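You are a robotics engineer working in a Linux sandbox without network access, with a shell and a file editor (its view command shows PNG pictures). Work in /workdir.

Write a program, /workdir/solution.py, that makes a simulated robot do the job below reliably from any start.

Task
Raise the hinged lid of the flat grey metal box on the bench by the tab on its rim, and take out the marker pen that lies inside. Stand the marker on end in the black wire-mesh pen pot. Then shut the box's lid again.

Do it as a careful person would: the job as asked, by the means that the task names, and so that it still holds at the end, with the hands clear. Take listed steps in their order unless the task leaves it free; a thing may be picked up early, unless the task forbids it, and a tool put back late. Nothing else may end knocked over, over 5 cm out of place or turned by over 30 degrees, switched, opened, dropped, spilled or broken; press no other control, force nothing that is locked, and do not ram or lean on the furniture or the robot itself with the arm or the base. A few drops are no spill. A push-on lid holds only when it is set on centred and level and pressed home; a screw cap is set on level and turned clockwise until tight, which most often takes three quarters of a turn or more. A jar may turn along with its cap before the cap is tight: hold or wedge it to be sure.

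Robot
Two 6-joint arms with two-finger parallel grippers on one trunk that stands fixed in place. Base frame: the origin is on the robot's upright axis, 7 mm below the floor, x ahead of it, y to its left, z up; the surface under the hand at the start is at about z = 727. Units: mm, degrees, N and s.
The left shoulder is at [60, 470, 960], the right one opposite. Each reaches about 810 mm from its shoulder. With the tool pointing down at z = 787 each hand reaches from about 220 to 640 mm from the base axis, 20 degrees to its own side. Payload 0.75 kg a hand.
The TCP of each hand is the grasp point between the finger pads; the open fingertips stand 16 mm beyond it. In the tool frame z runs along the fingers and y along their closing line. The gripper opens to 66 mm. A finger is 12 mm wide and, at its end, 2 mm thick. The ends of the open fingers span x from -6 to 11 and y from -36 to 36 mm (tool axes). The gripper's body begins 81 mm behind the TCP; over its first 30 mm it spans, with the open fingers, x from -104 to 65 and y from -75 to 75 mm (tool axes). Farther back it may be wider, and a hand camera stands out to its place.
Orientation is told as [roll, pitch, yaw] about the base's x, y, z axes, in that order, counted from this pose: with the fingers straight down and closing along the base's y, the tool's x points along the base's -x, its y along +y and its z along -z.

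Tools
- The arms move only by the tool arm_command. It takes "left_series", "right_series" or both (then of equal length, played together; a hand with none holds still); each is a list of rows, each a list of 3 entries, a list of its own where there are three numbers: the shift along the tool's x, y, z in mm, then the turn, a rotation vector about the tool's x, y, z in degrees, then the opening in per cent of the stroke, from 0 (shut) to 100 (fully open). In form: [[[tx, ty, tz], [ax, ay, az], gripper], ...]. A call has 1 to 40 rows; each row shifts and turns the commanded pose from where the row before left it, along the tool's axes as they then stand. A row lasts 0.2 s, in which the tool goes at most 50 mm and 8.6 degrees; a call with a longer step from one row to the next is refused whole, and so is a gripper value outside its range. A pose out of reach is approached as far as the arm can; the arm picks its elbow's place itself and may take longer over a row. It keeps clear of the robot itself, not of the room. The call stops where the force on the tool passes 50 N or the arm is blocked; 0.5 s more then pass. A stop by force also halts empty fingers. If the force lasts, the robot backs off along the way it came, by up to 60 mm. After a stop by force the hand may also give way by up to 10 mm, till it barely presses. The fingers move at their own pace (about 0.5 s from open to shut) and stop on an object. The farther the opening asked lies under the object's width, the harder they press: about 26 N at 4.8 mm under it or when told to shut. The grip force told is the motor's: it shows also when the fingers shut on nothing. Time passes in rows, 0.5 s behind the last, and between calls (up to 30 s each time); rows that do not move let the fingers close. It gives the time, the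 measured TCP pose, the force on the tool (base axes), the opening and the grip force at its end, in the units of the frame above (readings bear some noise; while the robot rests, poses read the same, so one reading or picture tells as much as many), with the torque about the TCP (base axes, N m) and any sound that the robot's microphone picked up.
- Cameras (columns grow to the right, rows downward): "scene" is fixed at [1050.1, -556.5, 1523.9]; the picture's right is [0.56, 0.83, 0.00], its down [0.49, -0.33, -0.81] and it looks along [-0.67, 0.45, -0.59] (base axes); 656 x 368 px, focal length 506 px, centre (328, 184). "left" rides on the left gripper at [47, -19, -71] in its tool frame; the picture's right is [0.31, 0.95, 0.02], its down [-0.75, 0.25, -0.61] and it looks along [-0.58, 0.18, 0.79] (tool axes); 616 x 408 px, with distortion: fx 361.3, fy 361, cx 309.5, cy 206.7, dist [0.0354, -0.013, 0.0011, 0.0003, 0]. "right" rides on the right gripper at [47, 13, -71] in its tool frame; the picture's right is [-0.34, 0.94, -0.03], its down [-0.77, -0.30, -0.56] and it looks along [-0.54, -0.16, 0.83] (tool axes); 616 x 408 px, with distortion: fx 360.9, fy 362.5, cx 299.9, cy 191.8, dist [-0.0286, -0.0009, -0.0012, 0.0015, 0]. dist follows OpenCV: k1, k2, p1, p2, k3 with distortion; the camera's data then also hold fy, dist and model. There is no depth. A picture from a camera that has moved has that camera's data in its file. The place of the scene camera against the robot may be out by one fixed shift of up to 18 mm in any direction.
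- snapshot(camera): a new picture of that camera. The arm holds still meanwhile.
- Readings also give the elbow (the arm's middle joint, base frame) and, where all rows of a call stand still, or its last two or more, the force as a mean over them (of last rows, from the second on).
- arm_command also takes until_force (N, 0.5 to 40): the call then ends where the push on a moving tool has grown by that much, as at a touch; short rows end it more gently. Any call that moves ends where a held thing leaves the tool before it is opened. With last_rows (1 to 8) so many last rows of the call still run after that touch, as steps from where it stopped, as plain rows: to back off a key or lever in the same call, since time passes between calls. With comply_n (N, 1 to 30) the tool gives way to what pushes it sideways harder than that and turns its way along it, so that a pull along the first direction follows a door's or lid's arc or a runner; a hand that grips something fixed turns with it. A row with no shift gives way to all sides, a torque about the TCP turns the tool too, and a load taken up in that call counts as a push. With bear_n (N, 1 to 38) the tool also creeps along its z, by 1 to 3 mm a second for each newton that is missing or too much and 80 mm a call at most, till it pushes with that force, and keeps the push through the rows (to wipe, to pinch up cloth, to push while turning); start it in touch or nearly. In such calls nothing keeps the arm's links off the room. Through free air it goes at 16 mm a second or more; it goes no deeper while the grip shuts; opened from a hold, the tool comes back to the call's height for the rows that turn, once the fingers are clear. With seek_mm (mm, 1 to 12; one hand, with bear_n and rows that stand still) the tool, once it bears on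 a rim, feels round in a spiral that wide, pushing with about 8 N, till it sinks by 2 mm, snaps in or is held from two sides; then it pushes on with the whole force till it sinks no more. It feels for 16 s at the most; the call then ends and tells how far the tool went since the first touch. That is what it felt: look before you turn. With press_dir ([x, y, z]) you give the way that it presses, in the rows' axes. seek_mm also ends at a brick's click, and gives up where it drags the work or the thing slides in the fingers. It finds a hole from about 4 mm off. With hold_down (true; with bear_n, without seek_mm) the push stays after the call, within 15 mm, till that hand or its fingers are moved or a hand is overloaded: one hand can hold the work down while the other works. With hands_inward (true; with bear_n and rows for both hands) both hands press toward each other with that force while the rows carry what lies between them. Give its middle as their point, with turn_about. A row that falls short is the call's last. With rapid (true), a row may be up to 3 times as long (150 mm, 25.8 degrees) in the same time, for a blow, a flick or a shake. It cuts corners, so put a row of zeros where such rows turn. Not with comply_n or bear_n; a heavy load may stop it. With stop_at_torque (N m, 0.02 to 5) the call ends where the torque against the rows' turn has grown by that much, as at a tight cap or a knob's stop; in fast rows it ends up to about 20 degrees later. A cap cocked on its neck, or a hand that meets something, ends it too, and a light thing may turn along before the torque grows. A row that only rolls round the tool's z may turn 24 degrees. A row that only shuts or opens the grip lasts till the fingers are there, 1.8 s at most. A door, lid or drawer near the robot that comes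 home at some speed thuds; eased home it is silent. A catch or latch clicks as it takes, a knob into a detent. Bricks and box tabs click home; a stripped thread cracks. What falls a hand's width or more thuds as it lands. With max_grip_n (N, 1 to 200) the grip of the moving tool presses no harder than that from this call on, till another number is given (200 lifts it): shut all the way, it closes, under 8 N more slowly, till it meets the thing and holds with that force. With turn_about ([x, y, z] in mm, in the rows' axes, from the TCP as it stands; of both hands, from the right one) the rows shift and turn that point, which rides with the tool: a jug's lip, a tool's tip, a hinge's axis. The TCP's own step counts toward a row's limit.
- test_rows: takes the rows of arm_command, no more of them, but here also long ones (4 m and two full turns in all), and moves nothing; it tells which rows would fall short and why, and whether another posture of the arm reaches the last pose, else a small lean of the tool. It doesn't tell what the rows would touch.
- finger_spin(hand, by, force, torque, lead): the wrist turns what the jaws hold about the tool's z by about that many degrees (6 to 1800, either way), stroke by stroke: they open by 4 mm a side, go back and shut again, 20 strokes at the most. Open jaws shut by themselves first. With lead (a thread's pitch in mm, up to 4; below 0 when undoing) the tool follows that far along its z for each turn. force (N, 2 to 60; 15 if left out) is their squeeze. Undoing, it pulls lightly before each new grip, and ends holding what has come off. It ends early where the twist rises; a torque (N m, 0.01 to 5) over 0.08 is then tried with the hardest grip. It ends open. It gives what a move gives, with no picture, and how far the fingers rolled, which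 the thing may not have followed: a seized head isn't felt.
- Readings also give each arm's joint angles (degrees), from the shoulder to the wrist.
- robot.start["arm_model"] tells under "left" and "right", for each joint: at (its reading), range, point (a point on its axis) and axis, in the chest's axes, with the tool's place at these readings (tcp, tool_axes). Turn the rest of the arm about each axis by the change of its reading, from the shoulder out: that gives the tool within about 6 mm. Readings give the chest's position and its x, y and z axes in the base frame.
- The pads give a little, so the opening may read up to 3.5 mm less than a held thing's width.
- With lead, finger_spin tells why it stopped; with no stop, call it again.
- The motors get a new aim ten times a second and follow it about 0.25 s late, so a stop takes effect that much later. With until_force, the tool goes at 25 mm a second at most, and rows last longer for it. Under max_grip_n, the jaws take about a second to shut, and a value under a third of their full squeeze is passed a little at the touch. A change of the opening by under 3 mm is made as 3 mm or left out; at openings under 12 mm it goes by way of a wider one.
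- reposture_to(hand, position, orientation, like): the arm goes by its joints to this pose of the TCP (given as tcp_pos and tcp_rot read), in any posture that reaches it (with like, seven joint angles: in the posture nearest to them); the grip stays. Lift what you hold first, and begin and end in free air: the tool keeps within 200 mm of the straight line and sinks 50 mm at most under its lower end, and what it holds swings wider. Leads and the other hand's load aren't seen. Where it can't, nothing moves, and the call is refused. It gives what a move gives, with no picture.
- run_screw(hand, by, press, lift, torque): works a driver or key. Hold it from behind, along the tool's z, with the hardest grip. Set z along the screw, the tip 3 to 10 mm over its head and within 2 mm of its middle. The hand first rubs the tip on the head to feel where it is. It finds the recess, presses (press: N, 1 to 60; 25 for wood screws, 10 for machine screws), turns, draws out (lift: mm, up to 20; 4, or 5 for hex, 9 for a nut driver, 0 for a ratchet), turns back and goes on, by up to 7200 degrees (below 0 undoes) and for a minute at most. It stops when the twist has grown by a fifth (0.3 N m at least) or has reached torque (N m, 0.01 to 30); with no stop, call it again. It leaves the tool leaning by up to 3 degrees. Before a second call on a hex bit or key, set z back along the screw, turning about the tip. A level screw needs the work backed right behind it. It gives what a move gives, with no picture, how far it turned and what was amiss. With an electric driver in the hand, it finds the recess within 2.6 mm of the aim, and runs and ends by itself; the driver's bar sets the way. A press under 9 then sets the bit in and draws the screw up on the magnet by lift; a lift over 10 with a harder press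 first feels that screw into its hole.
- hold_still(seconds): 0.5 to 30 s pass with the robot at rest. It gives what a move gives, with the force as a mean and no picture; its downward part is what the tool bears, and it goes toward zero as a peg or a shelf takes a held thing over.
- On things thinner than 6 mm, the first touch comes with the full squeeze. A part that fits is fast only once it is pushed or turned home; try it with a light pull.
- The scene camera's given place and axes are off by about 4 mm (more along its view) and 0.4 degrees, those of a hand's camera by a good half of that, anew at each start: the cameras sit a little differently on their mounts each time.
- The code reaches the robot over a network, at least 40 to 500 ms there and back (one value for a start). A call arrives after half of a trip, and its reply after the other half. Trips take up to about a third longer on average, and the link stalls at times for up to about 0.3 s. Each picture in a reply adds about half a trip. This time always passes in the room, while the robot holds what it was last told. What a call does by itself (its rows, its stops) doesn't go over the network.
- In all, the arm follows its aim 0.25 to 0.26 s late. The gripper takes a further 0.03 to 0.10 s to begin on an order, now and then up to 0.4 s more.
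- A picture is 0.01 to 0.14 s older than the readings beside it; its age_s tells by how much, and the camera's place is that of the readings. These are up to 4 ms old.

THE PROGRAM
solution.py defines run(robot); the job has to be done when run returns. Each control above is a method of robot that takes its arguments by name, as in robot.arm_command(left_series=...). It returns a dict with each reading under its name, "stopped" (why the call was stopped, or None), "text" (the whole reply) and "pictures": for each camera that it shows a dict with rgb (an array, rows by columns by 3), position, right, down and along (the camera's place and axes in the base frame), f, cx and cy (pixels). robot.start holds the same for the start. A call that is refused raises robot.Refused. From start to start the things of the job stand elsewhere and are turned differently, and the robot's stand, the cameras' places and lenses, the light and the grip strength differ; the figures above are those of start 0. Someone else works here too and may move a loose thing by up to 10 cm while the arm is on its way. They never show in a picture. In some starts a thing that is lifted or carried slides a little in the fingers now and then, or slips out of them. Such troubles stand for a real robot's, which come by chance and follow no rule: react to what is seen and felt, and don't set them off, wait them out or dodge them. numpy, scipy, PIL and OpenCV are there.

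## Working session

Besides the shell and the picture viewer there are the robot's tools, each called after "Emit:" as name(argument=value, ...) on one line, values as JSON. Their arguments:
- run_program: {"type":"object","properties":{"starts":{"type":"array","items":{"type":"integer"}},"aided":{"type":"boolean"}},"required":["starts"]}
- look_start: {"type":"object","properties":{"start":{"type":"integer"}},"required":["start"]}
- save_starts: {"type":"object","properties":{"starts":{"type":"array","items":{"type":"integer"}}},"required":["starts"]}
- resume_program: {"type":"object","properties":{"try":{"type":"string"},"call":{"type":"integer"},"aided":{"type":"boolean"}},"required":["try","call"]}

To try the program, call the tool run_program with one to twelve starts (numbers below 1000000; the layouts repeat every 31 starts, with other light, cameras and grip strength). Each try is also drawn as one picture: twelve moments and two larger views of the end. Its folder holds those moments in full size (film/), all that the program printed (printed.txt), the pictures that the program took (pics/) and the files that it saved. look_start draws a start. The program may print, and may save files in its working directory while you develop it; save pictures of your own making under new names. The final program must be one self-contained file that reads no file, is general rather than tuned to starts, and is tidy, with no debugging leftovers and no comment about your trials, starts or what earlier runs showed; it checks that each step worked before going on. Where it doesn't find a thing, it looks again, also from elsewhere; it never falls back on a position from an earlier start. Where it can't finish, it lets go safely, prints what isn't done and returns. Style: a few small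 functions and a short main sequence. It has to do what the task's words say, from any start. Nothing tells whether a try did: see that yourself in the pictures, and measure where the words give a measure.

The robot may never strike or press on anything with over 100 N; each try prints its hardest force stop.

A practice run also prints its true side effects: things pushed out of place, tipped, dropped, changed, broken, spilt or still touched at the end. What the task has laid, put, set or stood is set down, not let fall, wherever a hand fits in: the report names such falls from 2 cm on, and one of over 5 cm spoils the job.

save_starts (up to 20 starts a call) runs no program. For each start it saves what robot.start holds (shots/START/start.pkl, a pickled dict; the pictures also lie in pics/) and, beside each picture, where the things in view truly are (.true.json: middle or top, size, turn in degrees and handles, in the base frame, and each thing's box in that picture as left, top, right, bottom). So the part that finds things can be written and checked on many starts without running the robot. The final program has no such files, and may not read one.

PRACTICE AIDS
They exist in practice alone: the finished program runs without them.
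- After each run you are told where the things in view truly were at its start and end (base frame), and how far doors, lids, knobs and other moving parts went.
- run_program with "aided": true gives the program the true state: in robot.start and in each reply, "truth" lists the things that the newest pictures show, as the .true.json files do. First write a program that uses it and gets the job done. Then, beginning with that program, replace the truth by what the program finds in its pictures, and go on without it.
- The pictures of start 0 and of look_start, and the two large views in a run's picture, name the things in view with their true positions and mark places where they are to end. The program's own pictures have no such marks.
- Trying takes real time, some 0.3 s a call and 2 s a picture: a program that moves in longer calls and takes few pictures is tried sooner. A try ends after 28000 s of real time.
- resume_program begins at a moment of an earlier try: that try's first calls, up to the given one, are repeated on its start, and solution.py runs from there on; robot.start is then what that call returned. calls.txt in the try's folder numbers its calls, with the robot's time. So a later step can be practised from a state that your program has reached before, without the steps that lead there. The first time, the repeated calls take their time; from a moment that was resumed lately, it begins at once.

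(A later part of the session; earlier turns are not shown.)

```bash
cd /workdir && cat src/d_arm.py src/e_find.py
```

```text
# ---------------------------------------------------------------- moving

class Arm:
    """One arm. Poses and angles are true ones: the joint errors in the belief are allowed for."""
    JOINTS = [0, 1, 3, 4, 5, 6]
    HOME = np.array([15., -20, 95, 0, 90, 15])
    STROKE, BENT = 66, 55
    BALLS = [*product((-10, 10), (-62, -31, 0, 31, 62), [-92], [26]), (-82, 0, -122, 40), (-40, 0, -122, 26),
             (0, 0, -125, 36), (0, 0, -165, 36), (0, 0, -205, 40)]

    def __init__(self, robot, world, side):
        self.robot, self.world, self.side = robot, world, side
        model = robot.start['arm_model'][side]
        self.zero, limits, axes, points = (np.array(model[key])[self.JOINTS]
                                           for key in ('at', 'range', 'axis', 'point'))
        self.limits = limits.T + np.outer([1, -1], [7, 7, 15, 7, 7, 7])
        self.twists = np.zeros((6, 4, 4))
        self.twists[:, :3, :3] = np.cross(np.eye(3), unit(axes)[:, None])
        self.twists[:, :3, 3] = np.cross(points + robot.start['chest position'], unit(axes))
        self.rest = frame(robot.start[side + '_tcp_pos'], model['tool_axes'][2], model['tool_axes'][1])
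        self.mount = inv(self.rest) @ camera_pose(robot.start['pictures'][side])
        self.body = np.array([*self.BALLS, (*apply(self.mount, (0, 0, -12)), 22)])
        self.command, self.opening, self.viewed = self.rest, self.STROKE, self.zero
        self.note(robot.start)
        world.assume(side + ' joints', 0, [1, 1, 1, 2, 2, 2.5])
        world.assume(side + ' sag', 0, [0, 0.4, 0.5, 0.6, 0.6, 0])
        world.assume(side + ' camera', 0, [2, 2, 4] + [0.3] * 3)

    def note(self, reply):
        """Keep the readings; the tool's position is told more finely than the joint angles, and sharpens them."""
        q = np.array(reply[self.side + '_joint angles'])[self.JOINTS]
        J, miss = self.jacobian(q)[:3], reply[self.side + '_tcp_pos'] - self.forward(q)[:3, 3]
        self.joints = q + J.T @ np.linalg.solve(J @ J.T + np.eye(3), miss)
        self.width = reply[self.side + '_grip_width']

    def forward(self, q):
        a = np.radians(q - self.zero)[:, None, None]
        return reduce(np.matmul, np.eye(4) + np.sin(a) * self.twists
                      + (1 - np.cos(a)) * self.twists @ self.twists) @ self.rest

    def jacobian(self, q):
        """Shift and turn of the tool for a degree of each joint."""
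        T = self.forward(q)
        return np.array([change(T, self.forward(q + e / 10)) for e in np.eye(6)]).T * 10

    def error(self, q, s):
        """By how much the links stand off the motors' angles."""
        return s[self.side + ' joints'] - s[self.side + ' sag'] * self.jacobian(q)[2] / 9

    def angles(self):
        return self.joints + self.error(self.joints, self.world.state())

    def tool(self):
        return self.forward(self.angles())

    def clearance(self, s, opening=None, load=()):
        """A function of the tool's pose: the room that each part of the hand has to spare."""
        balls = [*self.body, *load]
        for sign, back in product((-1, 1), (0, 15, 30, 50, 70)):
            corners = finger(sign, opening or self.opening or self.width, back)[1]
            balls += [(*corner, 1 + 0.1 * back) for corner in corners]
        balls, room = np.array(balls), free_room(s)
        return lambda T: room(apply(T, balls[:, :3])) - balls[:, 3]

    def lowest(self, T):
        """Height of the lowest part of the hand's body at a pose."""
        return (apply(T, self.body[:, :3])[:, 2] - self.body[:, 3]).min()

    def plan(self, wish, seeds, s=None, opening=None):
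        """Joint angles near a seed that bring the terms of wish(tool pose) to zero and keep the hand clear."""
        spare = self.clearance(s or self.world.state(), opening)

        def terms(q, seed):
            T = self.forward(q)
            return np.r_[wish(T), 0.5 * np.minimum(spare(T), 0), 0.3 * min(q[2] - self.BENT, 0), 0.02 * (q - seed)]

        results = [least_squares(terms, np.clip(seed, *self.limits), bounds=self.limits, args=[seed],
                                 ftol=1e-4, max_nfev=60) for seed in seeds]
        best = min(results, key=lambda result: result.cost)
        return Plan(best.cost, best.x)

    def reach(self, T, seed, stiffness=3):
        """Joint angles for a pose. With little stiffness the hand turns aside where it would not be clear."""
        return self.plan(lambda now: change(now, T) * np.repeat([3, stiffness], 3), [seed]).angles

    def travel(self, goal, pace=40, load=()):
        """Go to some joint angles through free air, raising the shoulder on the way as far as it takes."""
        spare, start = self.clearance(self.world.state(), load=load), self.angles()
        share = np.linspace(0, 1, 25)[:, None]
        arch = np.minimum(1, 4 * np.minimum(share, 1 - share))
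        paths = [(start + share * (goal - start) + arch * [0, -lift, 0, 0, 0, 0]).clip(*self.limits)
                 for lift in (0, 8, 16, 24, 32)]
        path = max(paths, key=lambda path: min(30, *(spare(self.forward(q)).min() for q in path[1:-1])))
        for here, there in zip(path[::6], path[6::6]):
            wrist_straightens = here[4] * there[4] < 100
            if wrist_straightens:
                self.reposture(there)
            else:
                self.drive([there], pace)

    def reposture(self, goal):
        q = goal - self.error(goal, self.world.state())
        self.command = self.forward(q)
        orientation = Rotation.from_matrix(self.command[:3, :3] * (-1, 1, -1)).as_euler('xyz', degrees=True)
        self.call(self.robot.reposture_to, hand=self.side, position=self.command[:3, 3].tolist(),
                  orientation=orientation.tolist(), like=np.insert(q, 2, 0).tolist())

    def slide(self, T, pace=20, within=np.inf):
        """Go straight to a pose, and correct until the tool is within so many mm of it."""
        for _ in range(3):
            path = [self.angles()]
            for step in between(self.tool(), T):
                path.append(self.reach(step, path[-1]))
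            self.drive(path[1:], pace)
            if norm(change(self.tool(), T)[:3]) < within:
                return

    def drive(self, path, pace):
        """Go through joint angles at pace mm a row, leading each joint by its play against friction."""
        s, q, rows = self.world.state(), self.joints, []
        J = self.jacobian(q)
        lead = np.linalg.solve(J.T @ J + 0.01 * np.eye(6), J.T @ change(self.forward(q), self.command))
        lead = lead.clip(*(play(q) + np.outer([-1, 1], [0.2, 0.8, 0.5, 0.3, 0.3, 0.3])))
        for goal in path:
            goal = goal - self.error(goal, s)
            speeds = np.array([self.jacobian(p) @ (goal - q) for p in (q, goal)]).reshape(2, 2, 3)
            count = int(max(np.abs(goal - q).max() / 6, (norm(speeds, axis=2) / [pace, 6]).max())) + 1
            for step in [(goal - q) / count] * count:
                q = q + step
                lead = (lead + 4 * step).clip(np.minimum(play(q)[0], lead), np.maximum(play(q)[1], lead))
                rows += self.rows_to(self.forward(q + lead))
        self.send(rows + self.rows_to(self.command))

    def rows_to(self, T):
        step, self.command = inv(self.command) @ T, T
        shift, turn = step[:3, 3], turn_of(step)
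        n = int(max(norm(shift) / 49, norm(turn) / 8.4)) + 1
        return [[apply(pose(turn=-turn * k / n), shift / n).tolist(), (turn / n).tolist(),
                 100 * self.opening / self.STROKE] for k in range(n)]

    def send(self, rows):
        for first in range(0, len(rows), 40):
            if not self.call(self.robot.arm_command, **{self.side + '_series': rows[first:first + 40]}):
                return

    def call(self, control, **arguments):
        """Tells whether a move ran to its end. Any stop but that for a thing leaving the fingers is a failure."""
        aim, self.command = self.command, self.forward(self.joints)
        try:
            reply = control(**arguments)
        except self.robot.Refused as refusal:
            raise Failed(refusal) from refusal
        self.note(reply)
        trouble = reply['stopped'] or 'out of reach' in reply['text'] and 'a pose was out of reach'
        self.command = self.forward(self.joints) if trouble else aim
        if trouble and 'left the tool' not in reply['text']:
            raise Failed(trouble)
        return not trouble

    def grip(self, opening):
        self.opening = min(opening, self.STROKE)
        self.send(self.rows_to(self.command) * 3)

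    def view(self):
        """What the hand's camera shows now, less the fingers. The joints' errors drift from view to view."""
        q = self.joints
        self.world.loosen(self.side + ' joints', [0.05 * np.sqrt(norm(q - self.viewed))] * 6)
        self.viewed = q

        def mount(s):
            return self.mount @ pose(*s[self.side + ' camera'].reshape(2, 3))

        def tool(s):
            return self.forward(q + self.error(q, s)) @ pose(*s['wobble'].reshape(2, 3))

        view = View(self.robot.snapshot(camera=self.side)['pictures'][self.side], lambda s: tool(s) @ mount(s))
        for sign in (-1, 1):
            view.cover(apply(inv(mount(self.world.state())), finger(sign, self.width, 60, 1).reshape(-1, 3)))
        return view

    def look(self, target, offset):
        """Aim the hand's camera at a target from about that offset, and take a picture."""
        def wish(T):
            camera = T @ self.mount
            return np.r_[60 * (unit(target - camera[:3, 3]) - unit(T[:3, 3] - camera[:3, 3])),
                         0.05 * (camera[:3, 3] - target - offset)]

        self.travel(self.plan(wish, [self.HOME]).angles)
        return self.view()

    def calibrate_camera(self):
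        """Find where the camera sits from the look of the open fingers."""
        edges = finger_edges(self.width)
        view = View(self.robot.start['pictures'][self.side],
                    lambda s: self.mount @ pose(*s[self.side + ' camera'].reshape(2, 3)))
        self.world.accept(self.world.fit(view, lambda s: edges, lambda s: []), 0.4)


def play(q):
    """How far each joint's command has to lead it, backward and forward, to overcome friction and weight."""
    return np.array([[-0.15, -0.95 - 1.6 * np.sin(np.radians(q[1])), -0.6, -0.3, -0.35, -0.25],
                     [0.15, 0.7, 0.45, 0.2, 0.25, 0.25]])


def between(A, B):
    """Poses along the straight way from A to B."""
    shift, turn = change(A, B).reshape(2, 3)
    n = int(max(norm(shift) / 15, norm(turn) / 5)) + 1
    return [pose(shift * k / n, turn * k / n, A[:3, 3]) @ A for k in range(1, n + 1)]


# ---------------------------------------------------------------- finding the things

def refit(world, view, name, shape, leap, **options):
    """Fit a thing where it was or, if that fits clearly better, where someone may have moved it."""
    fits = []
    for share in (0.015, 1):
        trial = deepcopy(world)
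        trial.loosen(name, np.multiply(leap, share))
        fits.append(trial.fit(view, shape, **options))
    return fits[int(fits[1].score > fits[0].score + 0.1)]


def find_box(world, view):
    """Update the box and whether its lid is open or shut; tells whether the view shows it."""
    fits = []
    for angle in (0, LID_OPEN):
        trial = deepcopy(world)
        trial.assume('lid', angle, [0.2])
        fits.append(refit(trial, view, 'box', box_edges, (55, 55, 12), tries=15000, fewest=60))
    return world.accept(max(fits, key=lambda fit: fit.evidence), 0.48)


def find_pot(world, view):
    """Update the pot, whose edges are faint against the bench; tells whether the view shows it."""
    keen = copy(view)
    keen.trace_edges(0.8, 0.001)
    return world.accept(refit(world, keen, 'pot', pot_edges, (60, 60), fewest=100), 0.45)


# Pairs of patches on one side of the marker, the first brighter than the second.
# A patch is a few spots, each so many mm from the middle toward the cap, and so many mm across.
MARKER_SPOTS = np.array(
    [[[(s + k, 6) for k in range(0, 20, 4)], [(s + k, 11.5) for k in range(0, 20, 4)]] for s in (-56, -30, -4)]
    + [[[(s + k, 13) for k in range(0, 20, 4)], [(s + k, 6) for k in range(0, 20, 4)]] for s in (24, 46)]
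    + [[[(bright, t) for t in range(1, 6)], [(dark, t) for t in range(1, 6)]]
       for bright, dark in ((13, 22), (-56, -65), (72, 63))])


def find_marker(world, view, place, span, tries=30000):
    """Search for the marker's white barrel and dark cap. place turns numbers within span into middles and axes."""
    camera = inv(view.camera(world.state()))
    tones = cv2.GaussianBlur(np.dstack([view.tone.min(2), view.tone.max(2)]), (0, 0), 1)
    channel = (np.arange(len(MARKER_SPOTS)) >= 3).astype(int).reshape(-1, 1, 1, 1)

    def rate(numbers, spots=MARKER_SPOTS):
        middle, axis = place(*numbers.T)
        middle, axis = apply(camera, middle), axis @ camera[:3, :3].T
        across = np.cross(unit(middle), axis)
        y, x = view.index(view.project(middle + np.tensordot([spots, spots * (1, -1)], [axis, unit(across)], 1)))
        tone, seen = tones[y, x, channel].mean(3), view.free[y, x].all((2, 3))
        edges = (np.tanh(2.5 * (tone[:, :, 0] - tone[:, :, 1])) * seen).min(0).mean(0)
        contrast = tone[:, :3, 0].mean((0, 1)) - tone[:, 3:5, 1].mean((0, 1))
        return edges * np.clip(contrast / 0.8, 0, 1) * np.minimum(2 * norm(across, axis=1), 1) ** 2

    numbers = world.random.uniform(-1, 1, (tries, len(span))) * span
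    coarse = [rate(part, MARKER_SPOTS[:, :, 2:3]) for part in np.array_split(numbers, 40)]
    numbers = numbers[np.argsort(-np.concatenate(coarse))[:60]]
    for step in np.geomspace(4, 0.4, 12):
        near = numbers[:, None] + world.random.normal(0, step, (60, 30, len(span)))
        near[:, 0] = numbers
        near = near.clip(np.negative(span), span)
        numbers = near[np.arange(60), rate(near.reshape(-1, len(span))).reshape(60, -1).argmax(1)]
    scores = rate(numbers)
    return Marker(scores.max(), *(vectors[scores.argmax()] for vectors in place(*numbers.T)))


def lying_marker(world, view, near, span):
    """The likeliest marker that lies on the bench or in the box, within span mm of a place."""
    s = world.state()

    def place(x, y, yaw):
        middle = np.c_[near[0] + x, near[1] + y, 0 * x + s['bench'] + MARKER_RADIUS]
        middle[:, 2] += FLOOR * (distance(apply(inv(box_pose(s)), middle), BODY) < 0)
        return middle, np.c_[np.cos(np.radians(yaw)), np.sin(np.radians(yaw)), 0 * yaw]

    return find_marker(world, view, place, (span, span, 190), 4000 + 5 * span ** 2)


def held_marker(arm, view, grasp):
    """The marker in the hand, where it may have slid along its length or swivelled between the pads."""
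    T = arm.tool()
    pads, axis, along = apply(T, PADS), T[:3, :3] @ grasp.axis, (grasp.middle - PADS) @ grasp.axis
    sideways = unit(np.cross(axis, pads - view.camera(arm.world.state())[:3, 3]))

    def place(slide, swivel, lean, error):
        axes = unit(axis + np.tan(np.radians([swivel, lean])).T @ [np.cross(T[:3, 1], axis), T[:3, 1]])
        return pads + np.outer(error, sideways) + (along + slide)[:, None] * axes, axes

    return find_marker(arm.world, view, place, (30, 35, 7, 12), 20000)


def standing_marker(world, view):
    """The likeliest marker that stands on the pot's floor."""
    s = world.state()

    def place(x0, y0, x1, y1, end):
        up = unit(np.c_[x1 - x0, y1 - y0, 0 * end + POT_HEIGHT - FLOOR])
        foot = np.c_[x0, y0, 0 * end] + np.r_[s['pot'], s['bench'] + FLOOR + 2]
        return foot + up * MARKER_LENGTH / 2, up * np.sign(end)[:, None]

    return find_marker(world, view, place, (30,) * 5)
```

```bash
cd /workdir && cat src/f_lid.py src/g_marker.py src/h_main.py dev/wrap.py
```

```text
# ---------------------------------------------------------------- the lid

SIDEWAYS = np.array([[57., 40, 124, -5, -55, 80], [68, 35, 120, 40, -30, 45]])
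TAB_INSET, TAB_SLACK, WALL_GAP = 15, 5.5, 5.5
LID_ANGLES = range(0, LID_OPEN + 1, 7)


def at_tab(s, tilt):
    """Wish for the fingertips above and below the tab, coming from its left with about this tilt (a sine).

    The hand turns less than the lid, which brings the lower finger well under the tab.
    """
    lag = np.interp(s['lid'][0], (7, 49), (0, 0.45))
    corner = inv(lid_pose(s) @ pose((*TAB[1][:2], TAB[0][2])))

    def wish(T):
        half, (_, y, z) = cage_opening(s, T) / 2, unit((corner @ T)[:3, :3].T)
        upper, lower = apply(corner @ T, [(-6, -half, 16), (-6, half, 16)])
        slack = lower @ y - max(lower[1] * y[1], 0)
        return [5 * (upper[0] + WALL_GAP - 3 * lag), 2 * (max(upper[1], lower[1]) + TAB_INSET), 3 * (slack - TAB_SLACK),
                40 * (y[0] - lag), 15 * min(z[0] - 0.62, 0), 6 * (y[1] - tilt),
                25 * max(y[1] - 0.55, 0)]

    return wish


def slant_at_tab(s, T):
    """By how much (sines) the fingers' closing line slants across the tab and along it."""
    return np.clip(unit(lid_pose(s)[:3, :2].T) @ T[:3, 1], -0.8, 0.8)


def cage_opening(s, T):
    """Opening that leaves the tab its slack between the fingers, so that it can swivel there."""
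    (depth, _, thickness), slant = np.subtract(*TAB[::-1]), np.abs(np.arcsin(slant_at_tab(s, T)))
    return (thickness + 2 * TAB_SLACK + np.tan(slant) @ (depth / 2, TAB_INSET)) / np.cos(slant[1])


def lid_arc(arm):
    """For each of the lid's angles, the joint angles and the opening that keep the tab between the fingers."""
    s, seeds, tilt, arc = arm.world.state(), SIDEWAYS, 0, {}
    for angle in LID_ANGLES:
        s['lid'][0] = angle
        q = arm.plan(at_tab(s, tilt), seeds, s, 35).angles
        seeds, tilt = [q], 0.75 * max(slant_at_tab(s, arm.forward(q))[1], 0)
        arc[angle] = Hold(q, cage_opening(s, arm.forward(q)))
    return arc


def off_tab(arm, q, out, up=0):
    """Joint angles with the fingers so much farther out from the lid and up, the hand turned aside if need be."""
    T = pose(up * UP - out * unit(lid_pose(arm.world.state())[:3, 0])) @ arm.forward(q)
    return arm.reach(T, q, 0.3) if out else q


def take_tab(arm, angle):
    """Close in on the tab, looking on the way, and put the fingers round it."""
    q, opening = lid_arc(arm)[angle]
    arm.opening = min(opening + 18, arm.STROKE)
    arm.travel(off_tab(arm, q, 20, 30 if angle else 70))
    for out, pace in ((14, 20), (0, 5)):
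        if not arm.world.accept(arm.world.fit(arm.view(), box_edges), 0.45):
            raise Failed('the tab is not where it was')
        arm.slide(arm.forward(off_tab(arm, lid_arc(arm)[angle].angles, out)), pace, within=3 + out / 4)


def swing_lid(arm, angles):
    """Lead the lid by its tab through the angles, with a look at it on the way, and ease it home."""
    world, arc = arm.world, lid_arc(arm)
    for before, angle in zip(angles, angles[1:-1]):
        arm.opening = max(arc[before].opening, arc[angle].opening)
        arm.drive([arc[angle].angles], 10)
        if angle in (21, 70) and abs(angle - angles[0]) > LID_OPEN / 2:
            world.assume('lid', angle - 2, [2])
            world.loosen('box', (2, 2, 0.5))
            world.accept(world.fit(arm.view(), box_edges), 0.45)
            arc = lid_arc(arm)
    ease_home(arm, arc[angles[-2]], arc[angles[-1]], angles[-1])


def ease_home(arm, ajar, home, angle):
    """Make the last step slowly; if a fingertip lands on the box's rim, come again a little farther out."""
    arm.world.assume('lid', angle, [0.2])
    arm.world.loosen('box', (2, 2, 0.5))
    arm.opening = max(ajar.opening, home.opening)
    for out in (0, 4, 8):
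        if out:
            arm.drive([ajar.angles + off_tab(arm, home.angles, out) - home.angles], 5)
        goal = off_tab(arm, home.angles, out)
        arm.drive([goal], 1.5)
        if change(arm.forward(goal), arm.tool())[2] < 7 or angle:
            return


def leave_tab(arm, angle):
    arm.grip(arm.opening + 10)
    q = arm.angles()
    arm.slide(arm.forward(off_tab(arm, q, 25 if angle else 16)), 8)
    arm.slide(arm.forward(off_tab(arm, q, 25, 25 if angle else 70)))
    arm.opening = arm.STROKE


def look_at_box(arm, offset):
    """Find the box with the hand's camera, from elsewhere and with the scene camera's help if need be."""
    for shift in ((0, 0, 0), (0, 0, 60), (0, 130, 60), (0, -130, 60)):
        s = arm.world.state()
        target = apply(box_pose(s), (40, 0, 100) if is_open(s) else (-20, 0, 79))
        if find_box(arm.world, arm.look(target + shift, offset)):
            return
        find_box(arm.world, scene_view(arm.robot.snapshot(camera='scene')))
    raise Failed('the box was not found')


def set_lid(arm, opened):
    """Open or shut the lid, and see that it stays so."""
    look_at_box(arm, (-130, 110, 320))
    if is_open(arm.world.state()) != opened:
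        if opened:
            look_at_box(arm, (-150, 130, 200))
        angles = LID_ANGLES if opened else LID_ANGLES[::-1]
        take_tab(arm, angles[0])
        swing_lid(arm, angles)
        leave_tab(arm, angles[-1])
        look_at_box(arm, (-170, 130, 280))
    if is_open(arm.world.state()) != opened:
        raise Failed('the lid did not come along')
    arm.travel(arm.HOME)


# ---------------------------------------------------------------- the marker

PICK_OPENING, GRASP_OFFSET, CLUTTER_HEIGHT = 38, 40, 70
POT_VIEWS = (-50, -160, 230), (150, -60, 230), (-100, 110, 240)
DOWNWARD = np.array([[50., 35, 85, 0, 50, roll] for roll in (-140, 0, 140)])
LEVEL = np.array([[40., 20, 140, 0, -45, 0], [15, 30, 130, -80, -65, 20], [15, 30, 130, -80, -55, -150],
                  [50, 25, 130, 70, -60, -30]])


def in_tool(T, marker):
    return marker._replace(middle=apply(inv(T), marker.middle), axis=marker.axis @ T[:3, :3])


def foot_of(grasp):
    """The held marker's far end, and the direction toward it (tool axes)."""
    way = grasp.axis * np.sign((grasp.middle - PADS) @ grasp.axis)
    return grasp.middle + way * MARKER_LENGTH / 2, way


def at_marker(marker, grasp):
    """Wish for the hand round the lying marker, so that it is held as in grasp."""
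    def wish(T):
        miss = apply(T, PADS) - marker.middle - marker.axis * ((PADS - grasp.middle) @ grasp.axis)
        return np.r_[3 * miss, 60 * (T[:3, :3] @ grasp.axis - marker.axis), 10 * T[2, 1], 30 * max(T[2, 2] + 0.6, 0)]

    return wish


def in_pot(arm, grasp):
    """Wish for the held marker nearly upright, with its foot on the middle of the pot's floor."""
    s, (foot, way) = arm.world.state(), foot_of(grasp)

    def wish(T):
        lean = T[:3, :3] @ way + UP
        return np.r_[3 * (apply(T, foot) - np.r_[s['pot'], s['bench'] + FLOOR - 4] - 25 * lean), 12 * lean,
                     100 * max(norm(lean) - 0.2, 0), 0.5 * min(arm.lowest(T) - s['bench'][0] - CLUTTER_HEIGHT, 0)]

    return wish


def choose_grasp(arm, marker):
    """The grasp (the marker in tool axes) that suits both picking up and standing, and the angles for picking."""
    options = []
    for slant in np.radians([50, 60, 70, 80, 90, -50, -60, -70]):
        way = np.array([np.sin(slant), 0, np.cos(slant)])
        grasps = [Marker(1, PADS + GRASP_OFFSET * way, end * way) for end in (1, -1)]
        stand = arm.plan(in_pot(arm, grasps[0]), LEVEL, opening=30)
        for grasp in grasps:
            pick = arm.plan(at_marker(marker, grasp), DOWNWARD, opening=PICK_OPENING)
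            options.append((pick.cost + stand.cost, grasp, pick.angles))
    cost, grasp, q = min(options, key=lambda option: option[0])
    if cost > 150:
        raise Failed('the marker lies out of reach')
    return grasp, q


def look_at_pot(arm, offset, height=70):
    """Find the pot with the hand's camera, from elsewhere and with the scene camera's help if need be."""
    for shift in ((0, 0, 0), (0, 0, 50), (0, 120, 50), (0, -120, 50), (100, 0, 50)):
        s = arm.world.state()
        view = arm.look(np.r_[s['pot'], s['bench'] + height] + shift, offset)
        if find_pot(arm.world, view):
            return view
        find_pot(arm.world, scene_view(arm.robot.snapshot(camera='scene')))
    raise Failed('the pen pot was not found')


def seek_marker(arm, places):
    """The marker, if it lies near one of the places."""
    for place in places:
        view = arm.look(np.r_[place, arm.world.state()['bench']], (-50, -100, 320))
        find_box(arm.world, view)
        marker = lying_marker(arm.world, view, place, 170)
        if marker.score > 0.5:
            return marker
    return None


def marker_in_pot(arm):
    arm.opening = arm.STROKE
    return any(standing_marker(arm.world, look_at_pot(arm, offset)).score > 0.45 for offset in POT_VIEWS)


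def holds_marker(arm):
    return arm.opening == 0 and 12 < arm.width < 25


def check_hold(arm):
    if not holds_marker(arm):
        raise Failed('the marker is not in the fingers')


def lower(arm, T):
    """Come down on a pose from just above it, without sideways corrections once the hand may touch."""
    arm.slide(pose(14 * UP) @ T, 15, within=3.5)
    arm.slide(T, 4, within=7)


def pick_marker(arm, marker):
    """Grasp the marker after a closer look and lift it; gives the grasp and the pose where it was taken."""
    world = arm.world
    grasp, q = choose_grasp(arm, marker)
    arm.travel(arm.reach(pose(110 * UP) @ arm.forward(q), q))
    pot = world.state()['pot']
    find_pot(world, scene_view(arm.robot.snapshot(camera='scene')))
    view = arm.view()
    world.accept(world.fit(view, box_edges))
    closer = lying_marker(world, view, marker.middle, 30)
    if closer.score < 0.3 or closer.axis @ marker.axis < 0.95 or norm(world.state()['pot'] - pot) > 15:
        raise Failed('the marker or the pot has moved')
    T = arm.forward(arm.plan(at_marker(closer, grasp), [q], opening=PICK_OPENING).angles)
    arm.opening = PICK_OPENING
    lower(arm, T)
    arm.grip(0)
    check_hold(arm)
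    grasp = in_tool(arm.tool(), closer)
    arm.slide(pose(120 * UP) @ T, 15)
    world.loosen('box', (2, 2, 0.5))
    check_hold(arm)
    return grasp, T


def line_up(arm, watcher, grasp):
    """Hold the marker upright over the pot, as the other hand's camera sees both; gives the pose to set it down."""
    seeds, seen = LEVEL, None
    for _ in range(5):
        seeds = [arm.plan(in_pot(arm, seen or grasp), seeds, opening=30).angles]
        above = pose((POT_HEIGHT + 25) * UP) @ arm.forward(seeds[0])
        if seen and norm(change(arm.tool(), above)) < 25:
            arm.slide(above, 10, within=5)
            return arm.forward(seeds[0])
        arm.travel(arm.reach(above, seeds[0]), 25, [(*(grasp.middle + k * grasp.axis), 15) for k in range(-60, 61, 30)])
        check_hold(arm)
        held = held_marker(arm, look_at_pot(watcher, (-140, 250, 230), 110), grasp)
        seen = in_tool(arm.tool(), held) if held.score > 0.3 else grasp
    raise Failed('the marker could not be lined up with the pot')


def let_go(arm):
    """Open the fingers and back out of where the hand is."""
    arm.grip(max(arm.opening, 32))
    T, q = arm.tool(), arm.angles()
    back = arm.forward(arm.plan(lambda now: 0.2 * change(now, T @ pose((0, 0, -35))), [q]).angles)
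    arm.slide(back, 8)
    arm.slide(pose(90 * UP) @ back, 15)


def stand_marker(arm, watcher, marker):
    """Carry the marker from where it lies into the pot; if that fails on the way, lay it back."""
    grasp, taken = pick_marker(arm, marker)
    try:
        lower(arm, line_up(arm, watcher, grasp))
    except Failed:
        if holds_marker(arm):
            watcher.travel(watcher.HOME)
            arm.slide(pose(100 * UP) @ arm.tool())
            arm.travel(arm.plan(lambda T: change(T, pose(120 * UP) @ taken), DOWNWARD).angles, 25)
            lower(arm, taken)
        raise
    let_go(arm)
    watcher.travel(watcher.HOME)


def move_marker(arm, watcher):
    """Get the marker into the pot, from the box or from where it fell, and see that it stands there."""
    look_at_pot(arm, POT_VIEWS[0])
    box, pot = arm.world.state()['box'][:2], arm.world.state()['pot']
    for places in ([box], [pot + (60, 90), pot + (-70, 90), pot + (0, -110), box - (120, 0)]):
        marker = seek_marker(arm, places)
        if marker:
            stand_marker(arm, watcher, marker)
        if marker_in_pot(arm):
            return arm.travel(arm.HOME)
    raise Failed('the marker is not in the pot')


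# ---------------------------------------------------------------- the job

def survey(robot):
    """The two arms, with a first belief about the bench, the box and the pot from the pictures at the start."""
    world = World()
    world.assume('wobble', 0, [1] * 6)
    world.assume('scene camera', 0, [10] * 3 + [0.5] * 3)
    world.assume('bench', 722, [12])
    world.assume('box', (410, 0, 0), [60, 120, 10])
    world.assume('box size', 1, [0.06])
    world.assume('lid', 0, [0.2])
    world.assume('pot', (330, -220), [60, 120])
    arms = Arm(robot, world, 'left'), Arm(robot, world, 'right')
    for arm in arms:
        arm.calibrate_camera()
        arm.travel(arm.HOME)
    view = scene_view(robot.snapshot(camera='scene'))
    find_box(world, view)
    find_pot(world, view)
    return arms


def withdraw(arm):
    """Let go, back out of where the hand is, and go home."""
    if arm.tool()[2, 3] < arm.world.state()['bench'] + 270:
        with suppress(Failed):
            let_go(arm)
    with suppress(Failed):
        arm.opening = arm.STROKE
        arm.travel(arm.HOME)


def run(robot):
    left, right = survey(robot)
    steps = {'open the box': lambda: set_lid(left, opened=True),
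             'stand the marker in the pot': lambda: move_marker(right, watcher=left),
             'shut the box': lambda: set_lid(left, opened=False)}
    for name, step in steps.items():
        for _ in range(4):
            try:
                step()
                break
            except Failed as trouble:
                print(f'trying to {name}: {trouble}')
                withdraw(left)
                withdraw(right)
        else:
            print('not done:', name)
            return




# ---- development recorder
import pickle as _pickle, time as _time, traceback as _tb, os as _os
np.set_printoptions(suppress=True, linewidth=250, precision=1)
_OUT = _os.environ.get('DEVOUT', '.')
def dbg(*a):
    with open(_OUT + '/dbg.txt', 'a') as f: print(*a, file=f)
class _Rec:
    def __init__(s, robot): s._r = robot; s.start = robot.start; s.Refused = robot.Refused; s.log = [('start', {}, robot.start)]
    def __getattr__(s, name):
        def call(**kw):
            r = getattr(s._r, name)(**kw); s.log.append((name, kw, r)); n = len(s.log) - 1
            note = [x for x in r['text'].split('\n') if not x.startswith(('left_', 'right_', 'chest', 'time_s', 'taken')) and 'allow a turn' not in x]
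            if name in ('arm_command', 'reposture_to'):
                side = kw.get('hand', 'left' if 'left_series' in kw else 'right')
                dbg(n, r['time_s'], side, len(kw.get(side + '_series', [])), 'p', r[side + '_tcp_pos'], 'q', np.delete(r[side + '_joint angles'], 2).round().astype(int).tolist(), 'F', np.round(r[side + '_ft_force']).astype(int).tolist(), 'w', r[side + '_grip_width'], r[side + '_finger_force'], *(['NOTE', note, r['stopped']] if note or r['stopped'] else []))
            elif note: dbg(n, name, note)
            if name == 'snapshot':
                for t in r.get('truth', []):
                    v = {'marker pen': lambda: (t['centre'], t.get('yaw'), t.get('tilt'), t.get('size')), 'cash box lid': lambda: (t['now'], t['pivot']), 'pen pot': lambda: t.get('centre')}.get(t['name'], lambda: None)()
                    if v and _SEEN.get(t['name']) != v: dbg('   T', t['name'], v); _SEEN[t['name']] = v
            return r
        return call
_run, _fit = run, World.fit
_SEEN = {}; _REC = [None]; _N = [0]
def _draw(view, pts, label):
    _N[0] += 1; im = np.ascontiguousarray((255 * (view.rgb[:, :, ::-1] / 255.) ** .75).astype(np.uint8))
    for p, q in pts:
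        if np.isfinite(q) and np.abs(p).max() < 5000: cv2.circle(im, tuple(int(v) for v in p.round()), 1, (0, int(255 * q), int(255 * (1 - q))), -1)
    cv2.putText(im, label, (5, im.shape[0] - 8), 0, .7, (0, 255, 255), 2); cv2.imwrite(_OUT + '/fit%03d.jpg' % _N[0], im)
_FITS = []
def _fit2(self, view, shape, occluders=box_blocks, *a, **k):
    fit = _fit(self, view, shape, occluders, *a, **k); _FITS.append((fit, view, shape, occluders)); return fit
_accept = World.accept
def _accept2(self, fit, least=0.5):
    _, view, shape, occluders = [f for f in _FITS if f[0] is fit][0]; s = self.state(fit.mean); n = len(_REC[0].log) - 1; name = shape.__name__.split('_')[0]
    E = shape(s); eye = view.camera(s)[:3, 3]; shown = np.ones(len(E), bool)
    for T, block in occluders(s): shown &= ~hidden(apply(inv(T), E[:, 0]), apply(inv(T), eye), block)
    E = apply(inv(view.camera(s)), E[shown]); _draw(view, zip(view.project(E[:, 0]), view.support(E, 1, np.nan)), '%d %s %.2f' % (n, name, fit.score))
    dbg(n, 'FIT', _N[0], name, '%.2f' % fit.score, 'ok' if fit.score >= least else 'REJ', *(['(' + ' '.join('%.2f/%.0f' % f[0][:2] for f in _FITS) + ')'] if len(_FITS) > 1 else []), *[f'{s[k].round(3 if "size" in k else 1).tolist()}' for k in s if k.split()[0] in name.replace('box', 'box lid bench')])
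    _FITS.clear(); return _accept(self, fit, least)
World.fit, World.accept = _fit2, _accept2
_find_marker = find_marker
def find_marker(world, view, place, span, tries=30000):
    m = _find_marker(world, view, place, span, tries); C = inv(view.camera(world.state())); c, a = apply(C, m.middle), C[:3, :3] @ m.axis; t = unit(np.cross(c, a)); n = len(_REC[0].log) - 1
    kind = place.__qualname__.split('_')[0]
    _draw(view, [(view.project(c + p[0] * a + k * p[1] * t), 1 - j) for pair in MARKER_SPOTS for j, pp in enumerate(pair) for p in pp[::2] for k in (1, -1)], '%d %s %.2f' % (n, kind, m.score))
    dbg(n, 'MARK', _N[0], kind, '%.2f' % m.score, m.middle.round(1).tolist(), m.axis.round(2).tolist()); return m
_swing = swing_lid
def swing_lid(arm, angles):
    out = []; drive = arm.drive; last = [None]
    def gap():
        s = arm.world.state(); p = (apply(inv(box_pose(s)) @ arm.tool(), (-6, -arm.width / 2, 16)) - HINGE) * s['box size']
        return np.hypot(p[0], p[2]) - 170.8 * s['box size'][0]
    def d(*a):
        if last[0] is not None and abs(gap() - last[0]) > 1e-6: dbg('CORR %+.1f' % (gap() - last[0]))
        drive(*a); last[0] = gap(); out.append('%.0f' % gap())
    arm.drive = d
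    try: _swing(arm, angles)
    finally: del arm.drive; dbg('SWING', *out)
_let_go = let_go
def let_go(arm):
    if arm.opening == 0 and 'truth' in arm.robot.start: arm.robot.snapshot(camera='left')
    _let_go(arm)
_choose = choose_grasp
def choose_grasp(*a):
    r = _choose(*a); dbg('GRASP', r[0].middle, r[0].axis.round(2).tolist(), r[1]); return r
_print = print
def print(*a, **k):
    if 'file' not in k: dbg('PRINT', *a)
    _print(*a, **k)
def run(robot):
    rec = _REC[0] = _Rec(robot)
    try: _run(rec)
    except Exception: dbg(_tb.format_exc()); print(_tb.format_exc()[-400:])
    finally:
        if _OUT == '.': _pickle.dump(rec.log, open('log.pkl', 'wb'))
```

```bash
cd /workdir && diff dev/sol016.py dev/sol018.py; cat dev/brief.sh dev/calls.sh dev/build.sh; ls dev; ls runs 2>/dev/null | tail -30; ls
```

```text
12a13
> from scipy.spatial.transform import Rotation
25c26
< PADS = np.array([2., 0., 11.])
---
> PADS = np.array([2., 0., 12.])
30a32
> Hold = namedtuple('Hold', 'angles opening')
396c398,399
<             balls += [(*corner, 1 + 0.08 * back) for corner in finger(sign, opening or self.opening or self.width, back)[1]]
---
>             corners = finger(sign, opening or self.opening or self.width, back)[1]
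>             balls += [(*corner, 1 + 0.1 * back) for corner in corners]
416a420,423
>     def reach(self, T, seed, stiffness=3):
>         """Joint angles for a pose. With little stiffness the hand turns aside where it would not be clear."""
>         return self.plan(lambda now: change(now, T) * np.repeat([3, stiffness], 3), [seed]).angles
> 
420,425c427,444
<         paths = [joint_path(start, goal, lift).clip(*self.limits) for lift in (0, 8, 16, 24, 32)]
<         best = max(paths, key=lambda path: min(25, *(spare(self.forward(q)).min() for q in path)))
<         self.drive(best[2::2], pace)
< 
<     def reach(self, T, seed):
<         return self.plan(lambda now: 3 * change(now, T), [seed]).angles
---
>         share = np.linspace(0, 1, 25)[:, None]
>         arch = np.minimum(1, 4 * np.minimum(share, 1 - share))
>         paths = [(start + share * (goal - start) + arch * [0, -lift, 0, 0, 0, 0]).clip(*self.limits)
>                  for lift in (0, 8, 16, 24, 32)]
>         path = max(paths, key=lambda path: min(30, *(spare(self.forward(q)).min() for q in path[1:-1])))
>         for here, there in zip(path[::6], path[6::6]):
>             wrist_straightens = here[4] * there[4] < 100
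>             if wrist_straightens:
>                 self.reposture(there)
>             else:
>                 self.drive([there], pace)
> 
>     def reposture(self, goal):
>         q = goal - self.error(goal, self.world.state())
>         self.command = self.forward(q)
>         orientation = Rotation.from_matrix(self.command[:3, :3] * (-1, 1, -1)).as_euler('xyz', degrees=True)
>         self.call(self.robot.reposture_to, hand=self.side, position=self.command[:3, 3].tolist(),
>                   orientation=orientation.tolist(), like=np.insert(q, 2, 0).tolist())
460,461c479
<     def send(self, rows, **options):
<         """Play rows. A thing that leaves the fingers merely ends them; any other stop is a failure."""
---
>     def send(self, rows):
463,477c481,500
<             try:
<                 reply = self.robot.arm_command(**{self.side + '_series': rows[first:first + 40]}, **options)
<             except self.robot.Refused as refusal:
<                 self.command = reduce(np.matmul, [inv(pose(*row[:2])) for row in rows[first:][::-1]], self.command)
<                 raise Failed(refusal) from refusal
<             self.note(reply)
<             if reply['stopped'] or 'out of reach' in reply['text']:
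<                 self.command = self.forward(self.joints)
<                 if 'left the tool' in reply['text']:
<                     return
<                 raise Failed(reply['stopped'] or 'a pose was out of reach')
< 
<     def grip(self, opening, **options):
<         self.opening = opening
<         self.send(self.rows_to(self.command) * 3, **options)
---
>             if not self.call(self.robot.arm_command, **{self.side + '_series': rows[first:first + 40]}):
>                 return
> 
>     def call(self, control, **arguments):
>         """Tells whether a move ran to its end. Any stop but that for a thing leaving the fingers is a failure."""
>         aim, self.command = self.command, self.forward(self.joints)
>         try:
>             reply = control(**arguments)
>         except self.robot.Refused as refusal:
>             raise Failed(refusal) from refusal
>         self.note(reply)
>         trouble = reply['stopped'] or 'out of reach' in reply['text'] and 'a pose was out of reach'
>         self.command = self.forward(self.joints) if trouble else aim
>         if trouble and 'left the tool' not in reply['text']:
>             raise Failed(trouble)
>         return not trouble
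> 
>     def grip(self, opening):
>         self.opening = min(opening, self.STROKE)
>         self.send(self.rows_to(self.command) * 3)
520,529d542
< def joint_path(start, goal, lift):
<     """Joint angles from start to goal, the shoulder lifted on the way. The rolls pause while the wrist is straight."""
<     share = np.linspace(0, 1, 25)
<     path = start + np.outer(share, goal - start)
<     rolled = np.cumsum(np.minimum(np.abs(path[1:, 4] + path[:-1, 4]) / 50, 1) ** 3 + 1e-3)
<     path[1:, 3::2] = start[3::2] + np.outer(rolled / rolled[-1], (goal - start)[3::2])
<     path[:, 1] -= lift * np.minimum(1, 4 * np.minimum(share, 1 - share))
<     return path
< 
< 
621,622c634,635
<     def place(slide, swivel, error):
<         axes = np.outer(np.cos(np.radians(swivel)), axis) + np.outer(np.sin(np.radians(swivel)), np.cross(T[:3, 1], axis))
---
>     def place(slide, swivel, lean, error):
>         axes = unit(axis + np.tan(np.radians([swivel, lean])).T @ [np.cross(T[:3, 1], axis), T[:3, 1]])
625c638
<     return find_marker(arm.world, view, place, (30, 35, 8), 10000)
---
>     return find_marker(arm.world, view, place, (30, 35, 7, 12), 20000)
643c656
< TAB_INSET, TAB_SLACK, WALL_GAP = 15, 5.5, 6.5
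---
> TAB_INSET, TAB_SLACK, WALL_GAP = 15, 5.5, 5.5
651a665
>     lag = np.interp(s['lid'][0], (7, 49), (0, 0.45))
656c670
<         upper, lower = apply(corner @ T, [(-3, -half, 16), (-3, half, 16)])
---
>         upper, lower = apply(corner @ T, [(-6, -half, 16), (-6, half, 16)])
658,659c672,673
<         return [5 * (upper[0] + WALL_GAP), 2 * (max(upper[1], lower[1]) + TAB_INSET), 3 * (slack - TAB_SLACK),
<                 40 * (y[0] - min(s['lid'][0] / 110, 0.45)), 15 * min(z[0] - 0.62, 0), 6 * (y[1] - tilt),
---
>         return [5 * (upper[0] + WALL_GAP - 3 * lag), 2 * (max(upper[1], lower[1]) + TAB_INSET), 3 * (slack - TAB_SLACK),
>                 40 * (y[0] - lag), 15 * min(z[0] - 0.62, 0), 6 * (y[1] - tilt),
683c697
<         arc[angle] = q, cage_opening(s, arm.forward(q))
---
>         arc[angle] = Hold(q, cage_opening(s, arm.forward(q)))
690c704
<     return arm.plan(lambda now: change(now, T) * np.repeat([3, 0.3], 3), [q]).angles if out else q
---
>     return arm.reach(T, q, 0.3) if out else q
701c715
<         arm.slide(arm.forward(off_tab(arm, lid_arc(arm)[angle][0], out)), pace, within=3 + out / 4)
---
>         arm.slide(arm.forward(off_tab(arm, lid_arc(arm)[angle].angles, out)), pace, within=3 + out / 4)
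705c719
<     """Lead the lid by its tab through the angles, with a look at it halfway, and ease it home."""
---
>     """Lead the lid by its tab through the angles, with a look at it on the way, and ease it home."""
707,710c721,724
<     for before, angle in zip(angles, angles[1:]):
<         arm.opening = max(arc[before][1], arc[angle][1])
<         arm.drive([arc[angle][0]], 3 if angle == angles[-1] else 10)
<         if angle == angles[10]:
---
>     for before, angle in zip(angles, angles[1:-1]):
>         arm.opening = max(arc[before].opening, arc[angle].opening)
>         arm.drive([arc[angle].angles], 10)
>         if angle in (21, 70) and abs(angle - angles[0]) > LID_OPEN / 2:
712c726
<             world.loosen('box', (1, 1, 0.3))
---
>             world.loosen('box', (2, 2, 0.5))
715,716c729,743
<     world.assume('lid', angles[-1], [0.2])
<     world.loosen('box', (2, 2, 0.5))
---
>     ease_home(arm, arc[angles[-2]], arc[angles[-1]], angles[-1])
> 
> 
> def ease_home(arm, ajar, home, angle):
>     """Make the last step slowly; if a fingertip lands on the box's rim, come again a little farther out."""
>     arm.world.assume('lid', angle, [0.2])
>     arm.world.loosen('box', (2, 2, 0.5))
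>     arm.opening = max(ajar.opening, home.opening)
>     for out in (0, 4, 8):
>         if out:
>             arm.drive([ajar.angles + off_tab(arm, home.angles, out) - home.angles], 5)
>         goal = off_tab(arm, home.angles, out)
>         arm.drive([goal], 1.5)
>         if change(arm.forward(goal), arm.tool())[2] < 7 or angle:
>             return
720c747
<     arm.grip(min(arm.opening + 10, arm.STROKE))
---
>     arm.grip(arm.opening + 10)
756c783
< PICK_OPENING, GRASP_OFFSET, CLUTTER_HEIGHT = 44, 40, 70
---
> PICK_OPENING, GRASP_OFFSET, CLUTTER_HEIGHT = 38, 40, 70
895,896c922,925
<     arm.slide(arm.tool() @ pose((0, 0, -35)), 8)
<     arm.slide(pose(90 * UP) @ arm.tool())
---
>     T, q = arm.tool(), arm.angles()
>     back = arm.forward(arm.plan(lambda now: 0.2 * change(now, T @ pose((0, 0, -35))), [q]).angles)
>     arm.slide(back, 8)
>     arm.slide(pose(90 * UP) @ back, 15)
993,995c1022,1024
<             if name == 'arm_command':
<                 side = 'left' if 'left_series' in kw else 'right'
<                 dbg(n, r['time_s'], side, len(kw[side + '_series']), 'p', r[side + '_tcp_pos'], 'q', np.delete(r[side + '_joint angles'], 2).round().astype(int).tolist(), 'F', np.round(r[side + '_ft_force']).astype(int).tolist(), 'w', r[side + '_grip_width'], r[side + '_finger_force'], *(['NOTE', note, r['stopped']] if note or r['stopped'] else []))
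---
>             if name in ('arm_command', 'reposture_to'):
>                 side = kw.get('hand', 'left' if 'left_series' in kw else 'right')
>                 dbg(n, r['time_s'], side, len(kw.get(side + '_series', [])), 'p', r[side + '_tcp_pos'], 'q', np.delete(r[side + '_joint angles'], 2).round().astype(int).tolist(), 'F', np.round(r[side + '_ft_force']).astype(int).tolist(), 'w', r[side + '_grip_width'], r[side + '_finger_force'], *(['NOTE', note, r['stopped']] if note or r['stopped'] else []))
1030c1059,1062
<     out = []; drive = arm.drive
---
>     out = []; drive = arm.drive; last = [None]
>     def gap():
>         s = arm.world.state(); p = (apply(inv(box_pose(s)) @ arm.tool(), (-6, -arm.width / 2, 16)) - HINGE) * s['box size']
>         return np.hypot(p[0], p[2]) - 170.8 * s['box size'][0]
1032,1033c1064,1065
<         drive(*a); s = arm.world.state(); p = (apply(inv(box_pose(s)) @ arm.tool(), (-3, -arm.width / 2, 16)) - HINGE) * s['box size']
<         out.append('%.0f' % (np.hypot(p[0], p[2]) - 170 * s['box size'][0]))
---
>         if last[0] is not None and abs(gap() - last[0]) > 1e-6: dbg('CORR %+.1f' % (gap() - last[0]))
>         drive(*a); last[0] = gap(); out.append('%.0f' % gap())
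1041,1043d1072
< def marker_in_pot(arm):
<     arm.opening = arm.STROKE
<     return any([standing_marker(arm.world, look_at_pot(arm, offset)).score > 0.45 for offset in POT_VIEWS])
# one compact paragraph per run
for d in /workdir/runs/$1; do echo "== $(basename $d)"; python3 - $d <<'PY'
import sys,re
out=[]
for l in open(sys.argv[1]+'/dbg.txt'):
    l=l.strip().replace(', ',',').replace('.0,',',').replace('.0]',']'); w=l.split()
    if 'lambda' in l and 'REJ' not in l or not w: continue
    if len(w)>1 and w[1]=='FIT': out.append(w[3][0]+w[4][2:]+('!' if w[5]=='REJ' else ''))
    elif len(w)>1 and w[1]=='MARK': out.append('#'+w[2]+w[3][0].upper()+w[4][2:])
    elif w[0]=='SWING': r=list(map(int,w[1:])); out.append(f'r{min(r)}-{max(r)}'+'*'*(len(r)-15))
    elif w[0]=='CORR': out.append('c'+w[1])
    elif 'NOTE' in l: out.append(f'<{w[0]} {w[2]} '+l.split('NOTE')[1][3:].replace('stopped in row','row').replace('heard: ','').replace(' hand out of reach,approached as far as the arm can','').replace("'] None",'')[:70]+'>')
    elif w[0]=='PRINT': out.append('\n  '+l.split(':')[-1]+'\n ')
    elif l.startswith('T marker'): out.append('M'+','.join(l[14:].split(',')[:5]))
    elif l.startswith('T pen'): out.append('P'+w[-1])
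    elif l.startswith('T cash'): out.append('B'+w[-1][:-6].replace('[','')+')')
    elif w[0]=='Traceback': out.append('CRASH')
print(*out)
PY
done
sed 's/, /,/g; s/\.0\b//g; s/hand out of reach,approached as far as the arm can//' /workdir/runs/$1/dbg.txt | cut -c1-230 | grep -v lambda | awk -v a=$2 -v b=$3 '($1+0>=a && $1+0<=b)'
cd /workdir; cat src/[a-z]_*.py dev/wrap.py > solution.py; python3 -c "import solution"
base0.py
brief.sh
build.sh
cal.pkl
cal2.pkl
calls.sh
ed.py
exp1.py
exp2.py
exp3.py
exp4.py
filt.py
fits.py
kin.py
lay.py
lead.py
mont.py
pics.py
pots.py
replay.py
sel.py
show.sh
sol007.py
sol011.py
sol012.py
sol013.py
sol016.py
sol018.py
summ.py
t1.py
t10.py
t11.py
t12.py
t13.py
t14.py
t15.py
t16.py
t17.py
t18.py
t19.py
t2.py
t20.py
t21.py
t22.py
t23.py
t24.py
t25.py
t3.py
t4.py
t5.py
t6.py
t7.py
t8.py
t9.py
util.py
vis0.py
wrap.py
z.py
007_start3
008_start0
008_start3
009_start0
009_start3
010_start1
011_start1
012_start2
012_start4
012_start5
012_start6
013_start16
013_start17
013_start2
013_start22
013_start30
013_start6
014_start30
015_start30
016_start14
016_start17
016_start2
016_start22
017_start30
018_start10
018_start11
018_start12
018_start7
018_start8
018_start9
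dev
pics
runs
shots
solution.py
src
start0
view
```

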